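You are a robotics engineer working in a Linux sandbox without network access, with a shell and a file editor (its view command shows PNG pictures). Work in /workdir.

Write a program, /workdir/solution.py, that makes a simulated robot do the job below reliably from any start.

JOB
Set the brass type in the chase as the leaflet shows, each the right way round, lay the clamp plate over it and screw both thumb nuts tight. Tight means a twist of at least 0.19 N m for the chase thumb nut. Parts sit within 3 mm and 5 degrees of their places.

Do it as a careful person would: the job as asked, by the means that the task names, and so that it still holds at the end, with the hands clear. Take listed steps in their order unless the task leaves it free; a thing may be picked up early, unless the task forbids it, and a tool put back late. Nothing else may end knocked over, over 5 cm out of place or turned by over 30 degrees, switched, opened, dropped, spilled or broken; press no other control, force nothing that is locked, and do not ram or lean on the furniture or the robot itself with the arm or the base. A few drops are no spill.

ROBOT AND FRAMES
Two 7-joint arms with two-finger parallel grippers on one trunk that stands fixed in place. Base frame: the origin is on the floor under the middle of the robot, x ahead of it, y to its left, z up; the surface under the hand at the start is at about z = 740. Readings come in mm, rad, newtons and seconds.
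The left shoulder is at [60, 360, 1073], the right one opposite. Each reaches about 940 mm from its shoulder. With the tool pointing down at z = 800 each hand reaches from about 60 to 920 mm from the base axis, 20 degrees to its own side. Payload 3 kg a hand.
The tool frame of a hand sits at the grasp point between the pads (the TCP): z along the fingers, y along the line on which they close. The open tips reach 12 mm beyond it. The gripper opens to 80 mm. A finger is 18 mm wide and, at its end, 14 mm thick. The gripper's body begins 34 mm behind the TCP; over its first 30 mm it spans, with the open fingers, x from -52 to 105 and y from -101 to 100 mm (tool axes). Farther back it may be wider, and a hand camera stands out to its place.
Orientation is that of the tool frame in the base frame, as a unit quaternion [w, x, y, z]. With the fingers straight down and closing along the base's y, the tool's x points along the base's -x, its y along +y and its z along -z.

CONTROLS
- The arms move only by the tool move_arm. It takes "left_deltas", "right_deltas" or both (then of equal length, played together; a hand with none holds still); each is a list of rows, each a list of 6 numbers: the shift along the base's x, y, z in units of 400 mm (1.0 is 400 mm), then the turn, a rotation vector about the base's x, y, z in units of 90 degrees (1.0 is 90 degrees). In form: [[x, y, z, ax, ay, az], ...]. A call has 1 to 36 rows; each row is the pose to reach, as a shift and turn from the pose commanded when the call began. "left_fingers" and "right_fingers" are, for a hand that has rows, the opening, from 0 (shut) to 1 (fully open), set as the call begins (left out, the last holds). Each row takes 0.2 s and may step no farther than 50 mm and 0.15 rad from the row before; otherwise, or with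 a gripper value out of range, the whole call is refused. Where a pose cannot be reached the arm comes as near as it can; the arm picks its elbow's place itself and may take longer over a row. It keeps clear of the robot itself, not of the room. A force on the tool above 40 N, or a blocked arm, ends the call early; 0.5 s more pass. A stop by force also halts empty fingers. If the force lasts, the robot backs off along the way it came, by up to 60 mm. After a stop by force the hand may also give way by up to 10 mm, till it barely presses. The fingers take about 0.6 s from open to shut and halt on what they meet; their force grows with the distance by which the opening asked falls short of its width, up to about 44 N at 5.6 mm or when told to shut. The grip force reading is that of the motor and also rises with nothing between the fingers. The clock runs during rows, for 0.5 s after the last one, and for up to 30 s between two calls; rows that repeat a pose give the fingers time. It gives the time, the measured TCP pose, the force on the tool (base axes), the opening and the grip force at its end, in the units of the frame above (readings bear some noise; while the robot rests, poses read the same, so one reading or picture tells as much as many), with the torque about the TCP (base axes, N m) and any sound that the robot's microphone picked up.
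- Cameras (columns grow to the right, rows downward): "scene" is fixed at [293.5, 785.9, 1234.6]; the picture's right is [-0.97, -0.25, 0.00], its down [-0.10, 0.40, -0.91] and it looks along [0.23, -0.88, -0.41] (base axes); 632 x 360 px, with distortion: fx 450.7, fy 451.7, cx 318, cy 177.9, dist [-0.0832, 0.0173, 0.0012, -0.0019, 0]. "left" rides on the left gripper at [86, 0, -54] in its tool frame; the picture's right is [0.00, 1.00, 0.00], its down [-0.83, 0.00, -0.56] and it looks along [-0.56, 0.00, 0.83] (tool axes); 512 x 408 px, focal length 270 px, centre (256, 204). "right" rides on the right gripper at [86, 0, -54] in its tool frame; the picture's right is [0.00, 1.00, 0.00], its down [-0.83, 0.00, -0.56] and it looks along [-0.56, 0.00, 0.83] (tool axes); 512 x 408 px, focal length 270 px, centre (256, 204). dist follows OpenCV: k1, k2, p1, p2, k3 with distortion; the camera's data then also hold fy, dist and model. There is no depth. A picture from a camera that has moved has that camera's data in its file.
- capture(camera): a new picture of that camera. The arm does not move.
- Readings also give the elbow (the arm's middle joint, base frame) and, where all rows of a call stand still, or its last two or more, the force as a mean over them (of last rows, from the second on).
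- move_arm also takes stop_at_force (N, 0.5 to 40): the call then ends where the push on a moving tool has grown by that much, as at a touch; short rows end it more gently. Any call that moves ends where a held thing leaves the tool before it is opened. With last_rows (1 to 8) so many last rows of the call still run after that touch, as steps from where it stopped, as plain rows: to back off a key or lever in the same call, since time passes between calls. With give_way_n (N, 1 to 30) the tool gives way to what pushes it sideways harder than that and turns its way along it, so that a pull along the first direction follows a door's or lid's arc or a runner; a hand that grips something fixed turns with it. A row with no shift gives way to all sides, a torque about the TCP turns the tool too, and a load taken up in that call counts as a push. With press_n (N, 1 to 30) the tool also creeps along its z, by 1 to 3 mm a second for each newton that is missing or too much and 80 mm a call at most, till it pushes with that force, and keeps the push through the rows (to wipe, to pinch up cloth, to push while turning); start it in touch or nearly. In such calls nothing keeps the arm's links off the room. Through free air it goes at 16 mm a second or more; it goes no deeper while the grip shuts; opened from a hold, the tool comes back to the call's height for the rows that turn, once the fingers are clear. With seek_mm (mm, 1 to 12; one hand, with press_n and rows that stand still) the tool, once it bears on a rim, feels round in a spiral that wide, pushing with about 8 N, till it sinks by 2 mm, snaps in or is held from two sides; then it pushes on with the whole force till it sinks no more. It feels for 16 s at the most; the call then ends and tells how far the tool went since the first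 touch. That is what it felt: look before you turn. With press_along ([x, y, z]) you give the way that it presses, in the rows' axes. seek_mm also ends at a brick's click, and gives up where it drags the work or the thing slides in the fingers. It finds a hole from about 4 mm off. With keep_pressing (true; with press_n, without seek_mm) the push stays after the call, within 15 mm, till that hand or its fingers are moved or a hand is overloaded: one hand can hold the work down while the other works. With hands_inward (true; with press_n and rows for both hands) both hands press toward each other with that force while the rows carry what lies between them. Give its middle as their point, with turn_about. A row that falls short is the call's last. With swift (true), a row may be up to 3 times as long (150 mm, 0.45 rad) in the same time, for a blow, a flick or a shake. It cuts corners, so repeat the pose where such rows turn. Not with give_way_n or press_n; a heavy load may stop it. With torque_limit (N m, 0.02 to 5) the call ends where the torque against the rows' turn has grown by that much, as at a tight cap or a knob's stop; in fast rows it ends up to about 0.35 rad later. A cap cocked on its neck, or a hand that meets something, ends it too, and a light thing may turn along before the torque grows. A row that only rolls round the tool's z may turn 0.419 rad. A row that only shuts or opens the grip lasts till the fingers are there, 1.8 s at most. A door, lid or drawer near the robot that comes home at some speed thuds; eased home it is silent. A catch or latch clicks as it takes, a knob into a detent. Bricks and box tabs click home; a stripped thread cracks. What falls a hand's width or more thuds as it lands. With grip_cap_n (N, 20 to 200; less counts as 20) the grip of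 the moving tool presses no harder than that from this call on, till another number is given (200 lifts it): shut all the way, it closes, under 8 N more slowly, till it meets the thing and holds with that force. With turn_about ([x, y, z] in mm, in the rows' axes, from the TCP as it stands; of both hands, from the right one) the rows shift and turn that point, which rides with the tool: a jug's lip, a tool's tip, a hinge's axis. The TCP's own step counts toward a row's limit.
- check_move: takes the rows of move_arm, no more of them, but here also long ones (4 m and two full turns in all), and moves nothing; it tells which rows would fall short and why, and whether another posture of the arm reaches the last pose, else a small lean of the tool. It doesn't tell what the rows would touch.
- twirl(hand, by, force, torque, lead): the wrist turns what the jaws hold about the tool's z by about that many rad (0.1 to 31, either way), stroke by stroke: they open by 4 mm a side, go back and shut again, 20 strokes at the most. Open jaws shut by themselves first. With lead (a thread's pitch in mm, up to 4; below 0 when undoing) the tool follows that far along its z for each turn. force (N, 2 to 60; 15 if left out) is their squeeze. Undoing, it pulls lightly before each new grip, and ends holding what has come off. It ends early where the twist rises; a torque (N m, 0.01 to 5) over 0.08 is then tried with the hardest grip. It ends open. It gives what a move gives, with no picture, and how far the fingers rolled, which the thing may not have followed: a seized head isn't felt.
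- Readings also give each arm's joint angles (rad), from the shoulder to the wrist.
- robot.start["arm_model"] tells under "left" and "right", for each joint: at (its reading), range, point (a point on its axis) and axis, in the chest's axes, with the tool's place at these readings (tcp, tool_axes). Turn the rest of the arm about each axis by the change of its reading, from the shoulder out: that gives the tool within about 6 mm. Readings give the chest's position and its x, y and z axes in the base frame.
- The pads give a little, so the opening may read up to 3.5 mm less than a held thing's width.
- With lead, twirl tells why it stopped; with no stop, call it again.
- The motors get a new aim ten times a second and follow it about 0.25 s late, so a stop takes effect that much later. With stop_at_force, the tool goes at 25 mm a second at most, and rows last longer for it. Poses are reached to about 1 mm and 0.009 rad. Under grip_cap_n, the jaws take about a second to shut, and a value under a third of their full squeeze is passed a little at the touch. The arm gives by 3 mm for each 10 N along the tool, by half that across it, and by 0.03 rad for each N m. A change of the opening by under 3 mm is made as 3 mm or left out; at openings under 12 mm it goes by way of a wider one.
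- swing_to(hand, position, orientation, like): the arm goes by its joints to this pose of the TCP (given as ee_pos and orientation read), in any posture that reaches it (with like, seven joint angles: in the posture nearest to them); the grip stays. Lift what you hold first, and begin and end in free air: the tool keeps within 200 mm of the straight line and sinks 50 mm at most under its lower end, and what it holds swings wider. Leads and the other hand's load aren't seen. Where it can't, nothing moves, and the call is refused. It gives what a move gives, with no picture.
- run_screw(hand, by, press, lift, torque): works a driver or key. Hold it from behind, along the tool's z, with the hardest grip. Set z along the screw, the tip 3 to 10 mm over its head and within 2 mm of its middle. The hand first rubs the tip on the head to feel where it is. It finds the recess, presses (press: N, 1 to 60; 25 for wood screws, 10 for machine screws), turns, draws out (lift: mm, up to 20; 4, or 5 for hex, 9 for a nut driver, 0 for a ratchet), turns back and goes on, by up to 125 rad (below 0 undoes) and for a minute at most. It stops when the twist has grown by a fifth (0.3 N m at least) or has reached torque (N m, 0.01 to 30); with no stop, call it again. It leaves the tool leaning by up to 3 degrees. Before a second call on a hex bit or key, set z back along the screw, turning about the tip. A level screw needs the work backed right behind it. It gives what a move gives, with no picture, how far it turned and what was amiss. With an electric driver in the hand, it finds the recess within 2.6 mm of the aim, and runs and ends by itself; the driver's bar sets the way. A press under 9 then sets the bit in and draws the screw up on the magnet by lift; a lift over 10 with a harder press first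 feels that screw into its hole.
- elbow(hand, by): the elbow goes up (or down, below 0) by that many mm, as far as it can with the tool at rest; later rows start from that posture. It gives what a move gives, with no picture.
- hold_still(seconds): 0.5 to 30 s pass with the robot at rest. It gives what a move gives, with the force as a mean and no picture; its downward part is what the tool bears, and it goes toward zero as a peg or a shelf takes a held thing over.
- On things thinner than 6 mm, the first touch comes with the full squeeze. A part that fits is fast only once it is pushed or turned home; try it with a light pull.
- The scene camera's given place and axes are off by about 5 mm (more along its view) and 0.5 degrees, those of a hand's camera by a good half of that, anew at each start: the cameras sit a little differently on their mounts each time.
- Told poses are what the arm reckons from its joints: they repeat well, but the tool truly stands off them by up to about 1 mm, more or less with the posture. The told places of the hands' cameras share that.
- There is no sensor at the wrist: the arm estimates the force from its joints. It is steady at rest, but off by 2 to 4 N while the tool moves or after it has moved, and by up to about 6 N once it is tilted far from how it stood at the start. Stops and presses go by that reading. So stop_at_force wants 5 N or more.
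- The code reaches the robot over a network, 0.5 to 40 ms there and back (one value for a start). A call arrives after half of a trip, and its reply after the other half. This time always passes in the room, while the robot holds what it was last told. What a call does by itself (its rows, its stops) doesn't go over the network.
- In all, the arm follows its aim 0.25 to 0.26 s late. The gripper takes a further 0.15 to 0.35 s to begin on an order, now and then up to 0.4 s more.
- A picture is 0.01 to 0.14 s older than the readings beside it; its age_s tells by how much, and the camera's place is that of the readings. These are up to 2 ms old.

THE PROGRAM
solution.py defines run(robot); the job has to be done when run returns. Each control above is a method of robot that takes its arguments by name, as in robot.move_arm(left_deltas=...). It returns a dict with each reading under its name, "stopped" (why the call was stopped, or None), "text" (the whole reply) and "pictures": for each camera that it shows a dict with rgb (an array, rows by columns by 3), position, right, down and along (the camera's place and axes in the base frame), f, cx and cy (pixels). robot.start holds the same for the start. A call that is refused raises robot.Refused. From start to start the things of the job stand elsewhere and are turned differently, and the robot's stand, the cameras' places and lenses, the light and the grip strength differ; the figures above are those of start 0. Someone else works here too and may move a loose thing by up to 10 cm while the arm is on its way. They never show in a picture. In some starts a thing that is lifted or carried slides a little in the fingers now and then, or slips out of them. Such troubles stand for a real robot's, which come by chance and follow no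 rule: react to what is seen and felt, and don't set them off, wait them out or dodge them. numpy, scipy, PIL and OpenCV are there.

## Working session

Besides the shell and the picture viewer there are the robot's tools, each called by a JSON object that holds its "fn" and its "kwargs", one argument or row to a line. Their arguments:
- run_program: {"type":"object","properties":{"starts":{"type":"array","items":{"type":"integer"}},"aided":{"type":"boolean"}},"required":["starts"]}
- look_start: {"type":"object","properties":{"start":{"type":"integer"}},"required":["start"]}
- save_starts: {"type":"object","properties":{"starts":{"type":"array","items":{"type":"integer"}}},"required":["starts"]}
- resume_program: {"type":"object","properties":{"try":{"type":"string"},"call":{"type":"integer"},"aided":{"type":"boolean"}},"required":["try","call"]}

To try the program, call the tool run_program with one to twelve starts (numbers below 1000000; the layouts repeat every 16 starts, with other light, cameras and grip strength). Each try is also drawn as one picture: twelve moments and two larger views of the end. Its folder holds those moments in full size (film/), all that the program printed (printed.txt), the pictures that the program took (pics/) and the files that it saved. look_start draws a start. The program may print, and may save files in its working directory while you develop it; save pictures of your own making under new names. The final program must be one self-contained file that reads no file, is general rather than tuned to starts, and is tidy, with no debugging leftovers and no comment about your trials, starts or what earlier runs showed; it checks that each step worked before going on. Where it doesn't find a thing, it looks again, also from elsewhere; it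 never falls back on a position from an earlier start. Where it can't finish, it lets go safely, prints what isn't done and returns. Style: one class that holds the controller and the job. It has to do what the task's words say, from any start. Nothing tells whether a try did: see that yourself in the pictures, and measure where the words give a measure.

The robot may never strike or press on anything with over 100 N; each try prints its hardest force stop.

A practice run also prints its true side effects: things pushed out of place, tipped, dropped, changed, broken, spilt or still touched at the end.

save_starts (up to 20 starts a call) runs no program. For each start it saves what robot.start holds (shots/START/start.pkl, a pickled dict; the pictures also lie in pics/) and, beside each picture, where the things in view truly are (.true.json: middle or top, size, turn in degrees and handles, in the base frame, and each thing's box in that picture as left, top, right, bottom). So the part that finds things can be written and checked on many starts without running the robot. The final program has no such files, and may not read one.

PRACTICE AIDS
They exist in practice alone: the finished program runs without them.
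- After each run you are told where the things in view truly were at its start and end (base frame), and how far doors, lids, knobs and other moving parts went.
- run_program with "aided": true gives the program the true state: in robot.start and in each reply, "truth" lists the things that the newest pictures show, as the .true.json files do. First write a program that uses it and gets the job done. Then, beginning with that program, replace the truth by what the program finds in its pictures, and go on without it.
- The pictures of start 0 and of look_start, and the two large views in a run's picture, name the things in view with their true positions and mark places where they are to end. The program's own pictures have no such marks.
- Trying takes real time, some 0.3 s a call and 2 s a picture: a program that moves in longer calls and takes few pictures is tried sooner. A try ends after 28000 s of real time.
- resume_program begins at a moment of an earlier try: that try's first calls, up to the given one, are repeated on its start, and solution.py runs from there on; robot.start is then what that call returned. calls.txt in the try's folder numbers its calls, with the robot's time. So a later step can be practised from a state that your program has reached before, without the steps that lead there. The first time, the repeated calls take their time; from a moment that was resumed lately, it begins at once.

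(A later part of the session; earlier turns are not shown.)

```bash
cd /workdir && sed -n 1,460p src/c_job.py
```

```text
# --------------------------------------------------------------------------------------- job

HANDS = {"right": 1, "left": -1}  # the way to which each wrist's range of turn lies
DOWN = upright()
STROKE = np.radians(36)  # a nut is turned this far to either side, so the fingers miss the type
CARRY = 42.0  # height of a carried thing's underside
TIP_RANGE = np.radians([-48, 30])  # how far the hand can be pitched with its fingers at the table
ENDS = [(-STUD, 0, 0), (STUD, 0, 0)]
NUDGES = [(0, 0), (0, 0.5), (0, -0.5), (0.8, 0), (-0.8, 0), (0.6, 0.9), (0.6, -0.9), (1.5, 0), (-1.5, 0)]


def kind_of(name):
    return name.split()[0]


def slot(kind):
    """Where a piece goes in the chase, so that the row stands in the middle of the pocket."""
    widths, k = [WIDTH[other] + 0.15 for other in ROW], ROW.index(kind)
    return flat((sum(widths[k + 1:]) - sum(widths[:k])) / 2, 0, FLOOR)


def grasps(kind):
    """The ways to hold a kind of thing; those that are plain can take it to its place."""
    def way(cost, plain, width, opening, tips, x=0.0, y=0.0, yaw=0, pitch=0, spin=0):
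        yaw, pitch, spin = np.radians([yaw, pitch, spin])
        tool = upright(x, y, tips + 4 + 7 * abs(np.sin(pitch)), yaw, pitch) @ flat(z=-8)
        return SimpleNamespace(cost=cost + 20 * abs(pitch), plain=plain, width=width,
                               opening=opening, tool=tool, spin=flat(yaw=spin))

    leans = (0, -10, 10, -18, 18, -25, -31, -37, -43)
    if kind == "nut":
        return [way(8 - slack / 2, pitch == 0, 26, 26 + slack, 2.5, 0, 0, 0, pitch, spin)
                for slack, pitch, spin in product((14, 7), leans, range(0, 360, 10))]
    if kind == "plate":
        return [way(abs(x) / 4 + abs(y) / 2 + tips + 2, True, 48, 62 + 1.5 * abs(y), tips, x, y,
                    yaw, pitch, spin)
                for tips, x, y, yaw, pitch, spin in product(
                    (-2, 1.5), (0, -22, 22, -44, 44), (0, -6, 6, -12, 12), (0, 180),
                    (0, -8, 8, -15, 15), (0, 180))]
    return [way(tips - slack / 2 + (yaw % 180) / 30, pitch == yaw % 180 == 0, width, width + slack,
                tips, -2 * (yaw % 180 == 0), 0, yaw, pitch)
            for slack, tips, yaw, pitch in product((13, 7), (8.5, 12.5), (0, 90, 180, 270), leans)
            for width in [WIDTH[kind] if yaw % 180 else 22]]


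def rescues(kind, T):
    """The ways to hold a piece of brass that lies anyhow at T, and how well each then rights it."""
    turns = product(range(0, 360, 10), range(-180, 180, 8)) if kind == "nut" else product(
        range(0, 360, 90), range(-180, 180, 4))
    for yaw, pitch in np.radians(list(turns)):
        across = kind != "nut" and abs(np.sin(yaw)) > 0.5
        square = upright(z=7 if kind == "nut" else 12 if across else 14.5, yaw=yaw, pitch=pitch)
        lean = tilt_of(T @ square @ DOWN)
        if lean > 0.9:
            continue
        width = 26 if kind == "nut" else WIDTH[kind] if across else 22
        left = np.degrees(abs(pitch - np.clip(pitch, *TIP_RANGE)))
        for depth, roll, slack in product((5, 2, 0, -2), (0, -10, 10, -20, 20), (14, 8)):
            tool, skewed = (square @ pose(turn=(turn, 0, 0)) @ flat(z=depth - 12)
                            for turn in (0, np.radians(roll)))
            pads = carry(skewed, corners((-9, 9, -15, 15, -20, 12)))
            rise = 0 if kind == "nut" or across else max(0, 7.5 - pads[:, 2].min())  # off the foot
            if rise < 5:
                yield SimpleNamespace(
                    cost=max(left, 15) + 6 * lean + 0.7 * abs(roll) + 2 * (rise - depth) - slack / 2,
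                    pitch=pitch, width=width, opening=width + slack + abs(roll) / 3,
                    tool=raised(tool, rise), at=T @ raised(skewed, rise))


class Typesetter:
    """Finds the parts with the hand cameras and assembles the chase, one hand at a time."""

    def __init__(self, robot):
        self.robot = robot
        self.state = robot.start  # the latest readings
        self.hand = "right"  # the hand at work; the other one is parked
        chest = np.array(robot.start["chest position"])
        self.shoulder = {hand: chest + (60, -360 * side, 0) for hand, side in HANDS.items()}
        self.fix = {hand: np.eye(4) for hand in HANDS}  # how each camera sits off its told place
        self.offset = {hand: np.zeros(3) for hand in HANDS}  # from told tool to the camera's frame
        self.lag = np.eye(4)  # from the measured pose of the tool to the commanded one
        self.chases = {}  # the chase as each hand measures it
        self.things = {}  # name -> pose
        self.scores = {}  # name -> how well it was seen
        self.lost = {}  # kind -> where it was last
        self.placed = {}  # name -> pose in the chase
        self.held, self.in_hand = None, None  # name and pose in the tool frame
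        self.nuts_seen = 0
        self.tight = set()  # the studs whose nuts are tight

    # ---- moving

    @property
    def chase(self):
        return self.chases[self.hand]

    @property
    def table(self):
        return self.chase[2, 3] if self.hand in self.chases else TABLE

    @property
    def tool(self):
        w, *xyz = self.reading("orientation")
        return pose(self.reading("ee_pos") + self.offset[self.hand],
                    Rotation.from_quat([*xyz, w]).as_rotvec())

    @property
    def commanded(self):
        return self.tool @ self.lag

    def reading(self, name):
        return self.state[f"{self.hand}_{name}"]

    def wrist(self, hand, T):
        """The yaw in the middle of the wrist's range at T, and how far T is turned from it."""
        x, y, _ = T[:3, 3] - self.shoulder[hand]
        middle = np.arctan2(y, x) + HANDS[hand] * np.pi / 4
        return middle, wrap(yaw_of(T) - middle)

    def strain(self, hand, T):
        """0 for a pose that the arm reaches with ease, 1 and more at and past its limits."""
        x, y, z = carry(inv(T), self.shoulder[hand])
        stretch = np.hypot(np.hypot(x, y) - 88, z + 210)
        return max(0, (stretch - 660) / 55, (abs(self.wrist(hand, T)[1]) - 2.1) / 0.6)

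    def route(self, stations, step=40.0, turn=0.14):
        """The poses that lead through the stations, turning the way that the wrist can go."""
        places = []
        for T in stations:
            yaw = sum(self.wrist(self.hand, T))
            places.append(np.r_[T[:3, 3], yaw, turn_of(flat(yaw=-yaw) @ T @ DOWN)])
        poses = []
        for a, b in zip(places, places[1:]):
            d = b - a
            n = int(max(norm(d[:3]) / step, (abs(d[3]) + norm(d[4:])) / turn)) + 1
            poses += [flat(*p[:4]) @ pose(turn=p[4:]) @ DOWN for p in np.linspace(a, b, n + 1)[1:]]
        return poses

    def rows(self, poses):
        start, rows, last = self.commanded, [], np.zeros(3)
        for T in poses:
            turn = turn_of(T @ inv(start))
            if norm(last) > 1.5 and turn @ last < 0:  # past half a turn
                turn *= 1 - 2 * np.pi / norm(turn)
            rows.append(np.r_[(T[:3, 3] - start[:3, 3]) / 400, turn / (np.pi / 2)].tolist())
            last = turn
        return rows

    def move(self, *stations, step=40.0, turn=0.14, **stop):
        """Move the tool through the stations. Tells whether the stop asked for ended the move."""
        poses = self.route([self.commanded, *stations], step, turn)
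        for k in range(0, len(poses), 20):
            rows = self.rows(poses[k:k + 20])
            rows += rows[-1:] * (2 if k + 20 >= len(poses) else 0)
            self.state = self.robot.move_arm(**{f"{self.hand}_deltas": rows}, **stop)
            self.reckon(poses[k:k + 20][-1])
            if self.held and self.reading("gripper_width") < 8:
                raise RuntimeError(f"the {kind_of(self.held)} slipped out of the fingers")
            if self.state["stopped"]:
                if stop:
                    return True
                raise RuntimeError(self.state["stopped"])
        if norm(self.tool[:3, 3] - poses[-1][:3, 3]) > 8:
            raise RuntimeError(f"the {self.hand} arm fell short")
        return False

    def reckon(self, goal):
        """The joints move in small steps, so a miss is only half made up for by the next move."""
        miss = inv(self.tool) @ goal
        shift, turn = miss[:3, 3], turn_of(miss)
        arrived = norm(shift) < 4 and not self.state["stopped"]
        self.lag = pose(shift * (0.5, 0.5, 1) * arrived, turn * (norm(turn) < 0.011))

    def lift(self, by, step=8.0):
        self.move(raised(self.commanded, by), step=step)

    def feel(self, goal, step=4.0):
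        """Move slowly, and stop at a touch."""
        return self.move(goal, step=step, stop_at_force=7)

    def grip(self, opening):
        self.state = self.robot.move_arm(**{f"{self.hand}_deltas": [[0.0] * 6],
                                            f"{self.hand}_fingers": min(opening / 80, 1.0)})
        return self.reading("gripper_width")

    def can_follow(self, stations):
        rows = self.rows(self.route([self.commanded, *stations], step=300, turn=1.2))
        reply = self.robot.check_move(**{f"{self.hand}_deltas": rows})
        return "every row is in reach" in reply["text"]

    def obstacles(self, but=None):
        return np.vstack([np.zeros((0, 3))] + [carry(T, TOPS[kind_of(name)])
                                               for name, T in self.things.items()
                                               if name not in (but, self.held)])

    def room(self, T, opening, points):
        """The gap between the hand at T and these points; 0 where it would graze the table."""
        boxes = fingers(opening) + PALM
        if min(carry(T, corners(box))[:, 2].min() for box in boxes) < self.table + 1:
            return 0.0
        return gap(T, boxes, points)

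    def aloft(self, T):
        """The tool pose T, raised till the hand and what it holds pass over the parts."""
        low = lowest(T @ self.in_hand, kind_of(self.held)) if self.held else T[2, 3] - 30
        return raised(T, max(0, self.table + CARRY - low))

    def safe_way(self, start, goal):
        """Stations from start to goal: clear of the leaflet and, with brass, round other parts."""
        a, b = self.aloft(start), self.aloft(goal)
        points, opening = self.obstacles(), self.reading("gripper_width")
        ways = [[a, b]] + [[a, flat(-back) @ a, flat(-back) @ b, b] for back in (60, 120, 180)]
        if self.held and self.held != "plate":
            detours = [flat(r * np.cos(angle), r * np.sin(angle)) @ T for T, r, angle
                       in product((a, b), (70, 140), np.arange(12) * np.pi / 6)]
            ways += [[a, T, b] for T in detours if self.strain(self.hand, T) < 0.5]
            tree = KDTree(points[:, :2])

            def risk(P, Q):
                under = tree.query(np.linspace(P[:2, 3], Q[:2, 3], 40))[0] < 24
                return 10 + apart(P, Q) * (1 + 4 * under.mean())

            ways.sort(key=lambda way: sum(map(risk, way, way[1:])))
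        wanted = min(12, *(self.room(T, opening, points) - 1 for T in (a, b)))
        clear = (way for way in ways
                 if all(self.room(T, opening, points) >= wanted for T in self.route(way)))
        return next(clear, ways[0]) + [goal]

    def travel(self, goal):
        self.move(*self.safe_way(self.tool, goal), step=30.0 if self.held else 45.0)

    def park(self):
        start = self.tool
        home = upright(400, -430 * HANDS[self.hand], self.table + 260)
        self.move(*self.safe_way(start, raised(home, -120))[:-1], home, step=45.0)
        self.raise_elbow()

    def raise_elbow(self):
        self.state = self.robot.elbow(hand=self.hand, by=300)

    def use(self, hand):
        if hand != self.hand:
            self.park()
            self.hand, self.lag = hand, np.eye(4)

    # ---- looking

    def look(self):
        picture = self.robot.capture(camera=self.hand)["pictures"][self.hand]
        view = make_view(picture, self.reading("gripper_width"), self.fix[self.hand])
        self.offset[self.hand] = (view.told @ inv(MOUNT))[:3, 3] - self.reading("ee_pos")
        view.hand = self.hand
        return view

    def aim(self, hand, point, distance, yaw, pitch):
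        """The tool pose from which the camera faces a point; yaw counts from the arm's line."""
        x, y, _ = point - self.shoulder[hand]
        eye = upright(*point, np.arctan2(y, x) + HANDS[hand] * np.radians(yaw), np.radians(pitch))
        eye[:3, :3] = eye[:3, :3] @ MOUNT[:3, :3]
        return eye @ flat(z=-distance) @ inv(MOUNT)

    def look_at(self, point, distance):
        """A view of the point with whichever hand gets there, or None."""
        points = self.obstacles()
        near = sorted(HANDS, key=lambda hand: norm(point - self.shoulder[hand])
                      - 80 * (hand == self.hand))
        for (yaw, pitch), hand in product([(0, -25), (170, -25), (0, -10), (0, 5), (0, 20)], near):
            T = self.aim(hand, point, distance, yaw, pitch)
            if self.strain(hand, T) < 0.8 and self.room(T, 80, points) > 20:
                self.use(hand)
                if self.can_follow(self.safe_way(self.tool, T)):
                    self.travel(T)
                    return self.look()
        return None

    def circle(self, point, distance):
        """Views of a point from all round, as far as the hand at work gets there."""
        points = self.obstacles()
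        for yaw, pitch in ((0, -25), (-70, 0), (0, 20), (75, 0), (165, -25)):
            T = self.aim(self.hand, point, distance, yaw, pitch)
            if (self.strain(self.hand, T) < 1 and self.room(T, 80, points) > 10
                    and self.can_follow(self.safe_way(self.tool, T))):
                self.travel(T)
                yield self.look()

    def hide(self, view, names, margin=1.0):
        """The view with these things masked out."""
        for name in set(names) & set(self.things):
            if name == "leaflet":
                view = without(view, self.things[name] @ SHEET, [PAGE], 8)
            else:
                view = without(view, self.things[name], BOXES[kind_of(name)], margin)
        return view

    def survey(self):
        """Find the chase from high up, calibrate both cameras on it, then find the rest."""
        views = []
        for self.hand in HANDS:
            views.append(self.look())
            self.park()
        posts = [(380, 230, -20), (620, 270, -12), (560, -30, 0), (430, -30, -10), (640, 60, 10)]
        for hand in ("left", "right"):
            self.use(hand)
            for k, (x, y, pitch) in enumerate(posts):
                if k < 3 or "chase" not in self.things:
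                    eye = upright(x, -y * HANDS[hand], TABLE + 335, 0, np.radians(pitch))
                    self.move(eye @ pose(-MOUNT[:3, 3]), step=45.0)
                    views.append(self.look())
                    self.seek_chase(views[-1])
        if "chase" not in self.things:
            raise RuntimeError("the chase was not found")
        for view in views:
            self.seek_leaflet(view)
        for hand in ("right", "left"):
            self.use(hand)
            views += self.calibrate_hand()
        self.scores.pop("leaflet", None)
        for view in views:
            view.eye = view.told @ self.fix[view.hand]
            self.seek_leaflet(view)
        for view in views:
            self.scan(view, enough=0.76)

    def note(self, name, T, score):
        """Keep a sighting if it is the best so far, or if the thing has plainly been moved."""
        shifted = name in self.things and apart(T, self.things[name]) > 15 and score > 0.88
        if shifted or score > self.scores.get(name, 0):
            self.things[name], self.scores[name] = T, score

    def forget(self, name):
        self.lost[kind_of(name)] = self.things.pop(name)
        self.scores.pop(name, None)
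        self.placed.pop(name, None)

    def seek_chase(self, view):
        for stripe in red_stripes(view, TABLE + FLOOR, 200):
            T, score = fit(view, "base", stripe @ flat(0, 38, -FLOOR), (6, 6, 3, 0, 0, 0.04),
                           (8, 4, 2, 1.5))
            if score > 0.85 and in_sight(view, T):
                self.note("chase", T, score)

    def seek_leaflet(self, view):
        for stripe in red_stripes(view, self.table + SHEET[2, 3], 155):
            T, score = fit(view, "leaflet", raised(stripe, -SHEET[2, 3]), (6, 6, 0.5, 0, 0, 0.03),
                           (10, 6, 3, 2))
            if score > 0.75 and in_sight(view, T @ SHEET @ flat(y=30)):
                self.note("leaflet", T, score)

    def calibrate_hand(self):
        for distance in (165, 200):
            views = list(self.circle(self.things["chase"][:3, 3], distance))
            fix, chase, score = calibrate(views, self.things["chase"]) if views[2:] else (0, 0, 0)
            if score > 0.7:
                self.fix[self.hand], self.chases[self.hand] = fix, chase
                self.things["chase"] = chase
                return views
        raise RuntimeError(f"the {self.hand} camera could not be calibrated on the chase")

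    def scan(self, view, enough=0.85):
        """Note the loose parts that this view shows."""
        view, table = self.hide(view, ["leaflet", *self.placed]), self.chases[view.hand][2, 3]
        raised_parts = np.vstack([carry(T, TOPS[name])[:, :2] for name, T in self.things.items()
                                  if name in ("chase", "rest", "plate")])
        for x, y in brass_spots(view, table + 13):
            kind, T, score = name_brass(view, flat(x, y, table))
            # What fell may stand on something, and one picture doesn't tell its height.
            if score < enough or kind in self.lost and norm(raised_parts - T[:2, 3], axis=1).min() < 20:
                continue
            if kind == "nut":
                known = [name for name in self.loose("nut") if apart(T, self.things[name]) < 20]
                if known or kind not in self.lost:  # nor does it tell which way up a nut fell
                    self.note(known[0] if known else self.new_nut(), T, score)
            elif kind not in self.placed:
                self.note(kind, T, score)
        if self.scores.get("plate", 0) < 0.93 and "plate" not in self.placed:
            T, score = find_plate(view, table)
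            if score > 0.8 and all(in_sight(view, T @ flat(x)) for x in (-STUD, STUD)):
                self.note("plate", T, score)
                if "plate" not in self.lost:
                    self.things["rest"] = flat(*self.things["plate"][:2, 3], table,
                                               yaw_of(self.things["plate"]))

    def new_nut(self):
        self.nuts_seen += 1
        return f"nut {self.nuts_seen}"

    def loose(self, kind):
        return [name for name in self.things if kind_of(name) == kind and name not in self.placed]

    def missing(self, kind):
        return sum(kind_of(name) == kind for name in self.things) < (2 if kind == "nut" else 1)

    def find(self, kind):
        """The names of the loose things of a kind; what is missing is sought and stood up."""
        for _ in range(8):
            if not self.missing(kind):
                return self.loose(kind)
            self.search(kind)
        raise LookupError(f"the {kind} cannot be stood up")

    def sweep(self, last):
        """Views of the table: of one place, from all round it, and then ever farther from it."""
        spots = grid(380, 800, -330, 450, 180, last[2]).reshape(-1, 3)
        yield self.look_at(last, 240)
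        yield from self.circle(last, 200)
        for spot in sorted(spots, key=lambda spot: norm(spot - last)):
            yield self.look_at(spot, 240)

    def search(self, kind):
        """Look for a missing thing from where it was last, till it is seen or has been stood up."""
        last, tried = np.r_[self.lost.get(kind, self.chase)[:2, 3], self.table + 13], []
        for view in filter(None, self.sweep(last)):
            self.scan(view)
            if not self.missing(kind):
                return
            strays = brass_spots(self.hide_known(view), last[2]) if kind in SOLIDS else []
            for stray in sorted((np.r_[p, last[2]] for p in strays), key=lambda p: norm(p - last)):
                if (norm(stray - view.eye[:3, 3]) < 300
                        and sum(norm(stray - other) < 20 for other in tried) < 2):
                    tried.append(stray)
                    if self.study(kind, stray):
                        return
        raise LookupError(f"the {kind} was not found")

    def hide_known(self, view):
        return self.hide(view, ["leaflet", *(name for name in self.things if kind_of(name) in SOLIDS)], 3)

    def study(self, kind, point):
        """Look at stray brass from all round, and right it if it is this kind of thing, fallen."""
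        views = []
        for view in self.circle(point, 160):
            self.scan(view)
            views.append(view)
            if not self.missing(kind):
                return True
        if len(views) < 2:
            return False
        T, score = fit_fallen([self.hide_known(view) for view in views], kind, point)
        if score < 0.85:
            return False
        if kind == "nut" and tilt_of(T) < 0.2 and T[2, 3] < self.table + 4:
            self.note(self.new_nut(), flat(*T[:2, 3], self.table), score)
        else:
            self.stand_up(kind, T)
        return True

    def refind(self, name, view):
        """Measure a thing anew from close by; it may have been moved since it was last seen."""
        kind, before = kind_of(name), self.things[name]
        turns = [before @ flat(yaw=yaw) for yaw in ((0,) if kind == "nut" else (0, -0.1, 0.1))]
        T, _ = match(view, kind, turns, 9)
        sigma = ((2, 2, 2, 0.02, 0.02, 0.08) if kind == "plate"
                 else (2, 2, 0.5, 0, 0, 0.08 * (kind != "nut")))
        T, score = fit(view, kind, T, sigma, REACHES[kind])
        if score < (0.8 if kind in WIDTH else 0.7):
            self.forget(name)
            self.scan(view)
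            raise RuntimeError(f"the {kind} is not where it was")
```

```bash
cd /workdir && sed -n 461,900p src/c_job.py
```

```text
        self.things[name], self.scores[name] = T, score

    def measure_chase(self, view):
        view = self.hide(view, self.placed)
        if self.held:
            view = without(view, self.tool @ self.in_hand, BOXES[kind_of(self.held)], 2)
        T, score = fit(view, "chase", self.chase, (1, 1, 0.3, 0, 0, 0.004), (4, 2, 1.5))
        if score > 0.6:
            self.shift_chase(T)
        return score

    def shift_chase(self, T):
        """Note the chase and its contents at T; the other hand keeps its own measure if it agrees."""
        for hand, old in self.chases.items():
            if hand == self.hand or norm((carry(old, ENDS) - carry(T, ENDS))[:, :2], axis=1).max() > 3:
                self.chases[hand] = raised(T, (old[2, 3] - T[2, 3]) * (hand != self.hand))
        self.things.update({name: T @ place for name, place in self.placed.items()}, chase=T)

    def find_chase(self):
        """Make sure of where the chase is; it lies loose on the table."""
        self.scores.pop("chase", None)
        for view in filter(None, self.sweep(self.chase[:3, 3])):
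            self.seek_chase(view)
            if "chase" in self.scores:
                T = self.things["chase"]
                self.shift_chase(flat(*T[:2, 3], self.table, yaw_of(T)))
            if self.measure_chase(view) > 0.6 or "chase" in self.scores:
                return
        raise LookupError("the chase was not found")

    def measure_hold(self, view):
        """Measure how the held thing sits in the fingers, in which it may have slid."""
        kind, tool = kind_of(self.held), self.tool
        view = view if kind == "plate" else self.hide(view, set(self.placed) - {"plate"})
        before, jaw = tool @ self.in_hand, abs(self.in_hand[1, :3]).round()
        sigma = (3, 3, 3, *((0.03 if kind == "plate" else 0.005) + 0.15 * jaw))
        fits = [fit(view, kind, before, sigma, REACHES[kind])]
        for pitch in np.radians([0, -8, 8, -16, 16, -26, 26]):
            if max(score for _, score in fits) > 0.78:
                break
            T, _ = match(view, kind, [tool @ pose(turn=(0, pitch, 0)) @ self.in_hand], 12)
            fits.append(fit(view, kind, T, sigma, REACHES[kind]))
        T, score = max(fits, key=lambda f: f[1])
        if score < 0.62:
            raise RuntimeError(f"cannot see how the {kind} sits in the fingers")
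        change = inv(before @ middle_of(kind)) @ T @ middle_of(kind)
        if (kind != "plate" and norm(change[:2, 3]) < 2
                and tilt_of(change) < (0.09 if kind == "nut" else 0.035)):
            # One picture tells depth and tilt less well than the grip did: take it as a plain slide.
            T, _ = fit(view, kind, before @ flat(z=change[2, 3]), (*2 * jaw[:2], 2, 0, 0, sigma[5]),
                       REACHES[kind])
        self.in_hand = inv(tool) @ T

    # ---- taking and putting down

    def delivers(self, hand, grasp, kind, goal):
        """How hard it is for the hand to bring a thing so held to its goal in the chase."""
        swings = (-STROKE, STROKE) if kind == "nut" else (0,)
        tools = [self.chases[hand] @ goal @ flat(yaw=yaw) @ grasp.tool for yaw in swings]
        return max(self.strain(hand, T) for T in tools) if grasp.plain else np.inf

    def options(self, name, goal):
        """All ways to take a thing, the best first; those that need no second grip lead."""
        kind, points, found = kind_of(name), self.obstacles(but=name), []
        for hand, grasp in product(HANDS, grasps(kind)):
            T = self.things[name] @ grasp.spin @ grasp.tool
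            strains = self.strain(hand, T), self.delivers(hand, grasp, kind, goal)
            direct = strains[1] < 1
            if strains[0] < 1 and (direct or kind != "plate"):
                cost = (grasp.cost + 6 * strains[0] + (6 * strains[1] if direct else 40)
                        + norm(T[:3, 3] - self.shoulder[hand]) / 100
                        + abs(self.wrist(hand, T)[1]) / 2)
                found.append(SimpleNamespace(hand=hand, grasp=grasp, direct=direct, tool=T, cost=cost))
        roomy = []
        for option in sorted(found, key=lambda option: option.cost):
            if len(roomy) > 12 and option.cost > roomy[0].cost + 20:
                break
            room = self.room(option.tool, option.grasp.opening, points)
            if room > 1.5:
                option.cost += 3 * max(0, 7 - room)
                roomy.append(option)
        return sorted(roomy, key=lambda option: option.cost)

    def free_spots(self, name, near):
        """Poses on the bare table for a thing, the nearest first."""
        points = np.vstack([self.obstacles(but=name), carry(self.chase, TOPS["chase"])])
        spots = grid(380, 740, -330, 330, 30, self.table).reshape(-1, 3)
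        for spot in sorted(spots, key=lambda p: sum(norm(p - T[:3, 3]) for T in near)):
            if norm((points - spot)[:, :2], axis=1).min() > (115 if name == "plate" else 50):
                yield from all_round(flat(*spot), 30)

    def stopover(self, name, option, goal):
        """A place to put a thing down from which a plain grip takes it on to its goal."""
        kind, points = kind_of(name), self.obstacles(but=name)
        onward = [(hand, grasp) for hand, grasp in product(HANDS, grasps(kind))
                  if self.delivers(hand, grasp, kind, goal) < 0.9]
        for spot in self.free_spots(name, (option.tool, self.chase)):
            T = spot @ option.grasp.tool
            if (self.strain(option.hand, T) < 0.4 and self.room(T, 50, points) > 8
                    and any(self.strain(hand, spot @ grasp.spin @ grasp.tool) < 0.2
                            for hand, grasp in onward)):
                return spot
        return None

    @staticmethod
    def round_trip(take, put):
        return [raised(take, 60), take, raised(take, 60), raised(put, 60), put]

    def fetch(self, kind, goal):
        """End with a thing of this kind held so that it can be brought to its goal."""
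        for _ in range(3):
            choices = sorted(((option, name) for name in self.find(kind)
                              for option in self.options(name, goal)[:12]), key=lambda c: c[0].cost)
            for option, name in choices:
                self.use(option.hand)
                spot = self.chase @ goal if option.direct else self.stopover(name, option, goal)
                if spot is None:
                    continue
                if self.can_follow(self.round_trip(option.tool, spot @ option.grasp.tool)):
                    break
            else:
                raise RuntimeError(f"no hand can take the {kind}")
            self.pick(name, option.grasp)
            if option.direct:
                return name
            self.put_down(spot)
        raise RuntimeError(f"found no grip that takes the {kind} to its place")

    def pick(self, name, grasp):
        self.grip(grasp.opening)
        self.things[name] = self.things[name] @ grasp.spin
        self.travel(raised(self.things[name] @ grasp.tool, 70))
        view = self.look()
        self.refind(name, view)
        seen = self.things[name]
        self.scan(view)
        self.things[name] = seen
        self.move(backed(seen @ grasp.tool, 26))
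        self.refind(name, self.look())
        T = self.things[name] @ grasp.tool
        if self.room(T, grasp.opening, self.obstacles(but=name)) < 0.5:
            raise RuntimeError(f"there is no room for the fingers at the {kind_of(name)}")
        self.take(name, T, grasp.width)
        self.lift(15)
        self.measure_hold(self.look())

    def take(self, name, T, width):
        """Bring the open fingers down to T and close them on a thing of this width."""
        self.move(backed(T, 18))
        for _ in range(2):
            if not self.feel(T, step=5.0) or self.tool[2, 3] < T[2, 3] + 1.5:
                break
        else:
            self.forget(name)
            raise RuntimeError(f"the fingers met something on the way to the {kind_of(name)}")
        if abs(self.grip(0) - width + 0.7) > 2:
            self.forget(name)
            raise RuntimeError(f"the fingers missed the {kind_of(name)}")
        self.held, self.in_hand = name, inv(self.tool) @ self.things[name]
        self.in_hand[1, 3] = 0

    def stand_up(self, kind, T):
        """Take brass that has fallen and put it on the bare table, turned as upright as it gets."""
        points = self.obstacles()
        choices = [(grasp.cost + 8 * strain + 4 * (hand != self.hand), hand, grasp)
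                   for grasp in rescues(kind, T) for hand in HANDS
                   for strain in [self.strain(hand, grasp.at)] if strain < 1]
        self.things[kind], refusals = T, 0
        try:
            for _, hand, grasp in sorted(choices, key=lambda choice: choice[0]):
                if self.room(grasp.at, grasp.opening, points) < 1.5:
                    continue
                self.use(hand)
                spot = self.berth(kind, grasp)
                if spot is not None and self.can_follow(self.round_trip(grasp.at, spot @ grasp.tool)):
                    break
                refusals += 1
                if refusals > 30:
                    raise LookupError(f"no hand can stand the {kind} up")
            else:
                raise LookupError(f"no hand can take the {kind} as it lies")
            self.grip(grasp.opening)
            self.travel(backed(grasp.at, 30))
            self.take(kind, grasp.at, grasp.width)
            self.in_hand = inv(grasp.tool)
            self.lift(15)
            self.travel(raised(spot, 12) @ grasp.tool)
            self.feel(raised(spot, -5) @ grasp.tool)
            self.release()
        finally:
            if kind in self.things and not self.held:
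                self.forget(kind)

    def berth(self, kind, grasp):
        """The pose in which to put down a thing so held, at a spot with room to tip it further."""
        points = self.obstacles(but=kind)
        for pitch in np.linspace(np.clip(grasp.pitch, -0.9, 0.6), 0, 25):
            T = upright(pitch=pitch) @ inv(grasp.tool)
            T = flat(*-(T @ middle_of(kind))[:2, 3], -lowest(T, kind)) @ T
            if self.room(raised(T, self.table - 1) @ grasp.tool, grasp.opening, points[:0]):
                break
        for spot in self.free_spots(kind, (grasp.at, self.chase)):
            tools = [spot @ T @ grasp.tool, *(spot @ upright(z=22, pitch=p) for p in TIP_RANGE)]
            if all(self.strain(self.hand, tool) < 0.3 and self.room(tool, 50, points) > 8
                   for tool in tools):
                return spot @ T
        return None

    def release(self):
        """Let go, no wider than needed, and lift the hand off."""
        name, self.held = self.held, None
        if name:
            self.things[name] = self.tool @ self.in_hand
        self.grip(self.reading("gripper_width") + 10)
        self.move(backed(self.commanded, 45), step=15.0)

    def put_down(self, spot):
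        self.travel(raised(spot, CARRY) @ inv(self.in_hand))
        self.move(raised(spot, 15) @ inv(self.in_hand))
        self.measure_hold(self.look())
        self.feel(raised(spot, -3) @ inv(self.in_hand))
        name = self.held
        self.release()
        self.things[name] = spot

    def let_go(self):
        """After a mishap: put down what is held, and get the hand clear."""
        name = self.held
        if name and self.reading("gripper_width") > 8:
            try:
                grasp, points = inv(self.in_hand), self.obstacles()
                self.put_down(next(T for T in islice(self.free_spots(name, [self.tool]), 200)
                                   if self.strain(self.hand, T @ grasp) < 0.5
                                   and self.room(T @ grasp, 60, points) > 5))
                return
            except (RuntimeError, StopIteration, self.robot.Refused):
                if self.held and self.reading("gripper_width") > 8:
                    self.feel(raised(self.tool, self.table + 13 - self.tool[2, 3]))
        if name or self.tool[2, 3] < self.table + 70:
            self.release()
        if name:
            self.forget(name)

    # ---- assembling

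    def steer(self):
        view = self.look()
        self.measure_hold(view)
        if self.measure_chase(view) < 0.4 and self.held != "plate":  # the plate hides the chase
            raise RuntimeError("the chase is not where it was")

    def bring(self, T, z, step=4.0):
        """Ease the held thing to the pose T in the chase at height z. Tells of a touch."""
        return self.feel(self.chase @ raised(T, z - T[2, 3]) @ inv(self.in_hand), step)

    def held_pose(self):
        return inv(self.chase) @ self.tool @ self.in_hand

    def attempts(self, goal, edge, sidestep=0.0):
        """Lower the held thing to its goal past an edge at that height, nudged anew each time.

        It comes down by sidestep short of its goal, and is moved there just above the edge.
        """
        self.travel(self.chase @ flat(-sidestep, 0, CARRY - goal[2, 3]) @ goal @ inv(self.in_hand))
        self.steer()
        for dx, dy in NUDGES:
            aim = flat(-dx * np.copysign(1, goal[0, 3]), dy) @ goal
            if tilt_of(self.chase @ aim @ inv(self.in_hand) @ DOWN) > 0.33:
                raise RuntimeError(f"the {kind_of(self.held)} has turned in the fingers")
            touched = self.bring(flat(-sidestep) @ aim, edge + 9, step=5.0)
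            self.steer()
            if not (touched or any(self.bring(aim, edge + z) for z in (5, 2.5))):
                self.bring(aim, goal[2, 3] - 2, step=2.0)
                yield self.held_pose()
            self.lift(max(3, edge + 9 - self.held_pose()[2, 3]))
        raise RuntimeError(f"the {kind_of(self.held)} does not go into its place")

    def inspect(self, name, view, goal):
        """Tell whether a thing lies at its goal in the chase, and note it as placed."""
        kind = kind_of(name)
        self.placed[name], self.things[name] = goal, self.chase @ goal
        self.measure_chase(view)
        T = self.chase @ goal
        if kind == "plate":
            T, score = fit(view, kind, T, (2, 2, 3, 0.03, 0.03, 0.03), REACHES[kind])
        else:
            T, _ = match(view, kind, [T], 4)
            T, score = fit(view, kind, T, (2, 2, 0, 0, 0, 0.05 * (kind != "nut")), REACHES[kind])
        off = inv(self.chase @ goal) @ T
        self.things[name], self.placed[name] = T, inv(self.chase) @ T
        return score > 0.7 and norm(off[:3, 3]) < 2.5 and norm(turn_of(off)) < 0.06

    def review(self):
        """Check the row after a mishap, and give up on the pieces that are out of place."""
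        doubtful = [kind for kind in ROW if kind in self.placed and "plate" not in self.placed]
        for view in self.circle((self.chase @ flat(z=30))[:3, 3], 160) if doubtful else []:
            doubtful = [kind for kind in doubtful if not self.inspect(kind, view, slot(kind))]
            if not doubtful:
                break
        for kind in doubtful:
            self.things[kind] = self.chase @ slot(kind)
            self.forget(kind)

    def set_type(self, kind):
        self.fetch(kind, slot(kind))
        for T in self.attempts(slot(kind), FLOOR + 5.5, sidestep=2.5 * (kind != ROW[0])):
            if T[2, 3] < FLOOR + 2.2:
                break
        self.release()
        if not self.inspect(kind, self.look(), slot(kind)):
            raise RuntimeError(f"the {kind} does not seem to sit in its place")

    def lay_plate(self):
        sides = [self.placed[kind][1, 3] for kind in ROW]
        goal = flat(0, np.clip((max(sides) + min(sides)) / 2, -0.3, 0.3), SEAT)
        self.fetch("plate", goal)
        for T in self.attempts(goal, FLOOR + FACE):
            if T[2, 3] < SEAT + 3.5:
                break
        self.release()
        if not self.inspect("plate", self.look(), goal):
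            self.forget("plate")
            raise RuntimeError("the plate does not lie flat on the chase")

    def fit_nut(self, stud):
        started = [name for name, T in self.placed.items() if apart(T, flat(stud)) < 8]
        name = started[0] if started else self.start_nut(stud)
        self.screw_down(name)
        self.release()
        if not self.inspect(name, self.look(), flat(stud, 0, SEAT + 6)):
            raise RuntimeError("the nut is not down on the plate")
        self.tight.add(stud)

    def start_nut(self, stud):
        """Set a nut on the stud and turn it till the thread has taken. Gives its name."""
        goal = flat(stud, 0, STUD_TIP - 1)
        name = self.fetch("nut", goal)
        for T in self.attempts(goal @ flat(yaw=STROKE), STUD_TIP):
            self.move(self.chase @ T @ flat(z=-0.7, yaw=-2 * STROKE) @ inv(self.in_hand))
            if self.holds_fast():
                break
        self.placed[name] = flat(*self.held_pose()[:3, 3])
        self.things[name], self.held = self.chase @ goal, None
        return name

    def holds_fast(self):
        """A light pull shows whether the thread has taken."""
        before = self.tool[2, 3]
        self.lift(3.5, step=2.0)
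        risen = self.tool[2, 3] - before
        self.lift(-2.8, step=2.0)
        return risen < 1.6

    def screw_down(self, name):
        """Turn the nut stroke by stroke, till the twist is well over what counts as tight."""
        nut = self.placed[name]
        grasp = min((upright(z=14.5, yaw=yaw) for yaw in (0, np.pi)),
                    key=lambda T: abs(self.wrist(self.hand, self.chase @ nut @ T)[1]))
        self.grip(39)
        for stroke in range(42):
            start = self.chase @ nut @ flat(yaw=STROKE) @ grasp
            if norm(start[:3, 3] - self.tool[:3, 3]) > 8:
                self.travel(raised(start, 20))
            self.move(start)
            # Past the length of the thread, it is the fingers that slip: ask less of them.
            self.state = self.robot.twirl(hand=self.hand, by=2 * STROKE, lead=LEAD, force=60,
                                          torque=TIGHT * (1.55 if stroke < 36 else 1.2))
            self.lag = np.eye(4)
            if self.reading("gripper_width") < 28:
                self.forget(name)
                raise RuntimeError("the nut is no longer on its stud")
            if "rose to the torque" in (self.state["stopped"] or ""):
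                return
            nut[2, 3] = max(nut[2, 3] - LEAD * STROKE / np.pi, SEAT + 6)
        raise RuntimeError("the nut does not get tight")

    def steps_left(self):
        steps = [("the survey of the table", len(self.chases) == 2, self.survey)]
        steps += [(f"type {kind}", kind in self.placed, partial(self.set_type, kind)) for kind in ROW]
        steps += [("the clamp plate", "plate" in self.placed, self.lay_plate)]
        steps += [(f"the {side} nut", stud in self.tight, partial(self.fit_nut, stud))
                  for side, stud in (("right", STUD), ("left", -STUD))]
        return [(title, step) for title, done, step in steps if not done]

    def work(self):
        """Take the steps in their order; after a mishap, first put things right."""
        for troubles in range(25):
            try:
                if troubles:
                    self.let_go()
                if troubles and len(self.chases) == 2:
                    self.find_chase()
                    for kind in list(self.lost):
                        self.find(kind)
                    self.review()
                while self.steps_left():
                    self.steps_left()[0][1]()
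                return
            except (RuntimeError, self.robot.Refused) as trouble:
                print(f"At {self.steps_left()[0][0]}: {trouble}")

    def run(self):
        try:
            self.work()
        except LookupError as trouble:
            print(trouble)
        try:
            if self.steps_left():
                self.let_go()
            self.park()
        except (RuntimeError, self.robot.Refused) as trouble:
            print(trouble)
        left = ", ".join(title for title, _ in self.steps_left())
        print(f"Not done: {left}" if left else "The type is set, the plate is on, both nuts are tight.")


def run(robot):
    Typesetter(robot).run()
```

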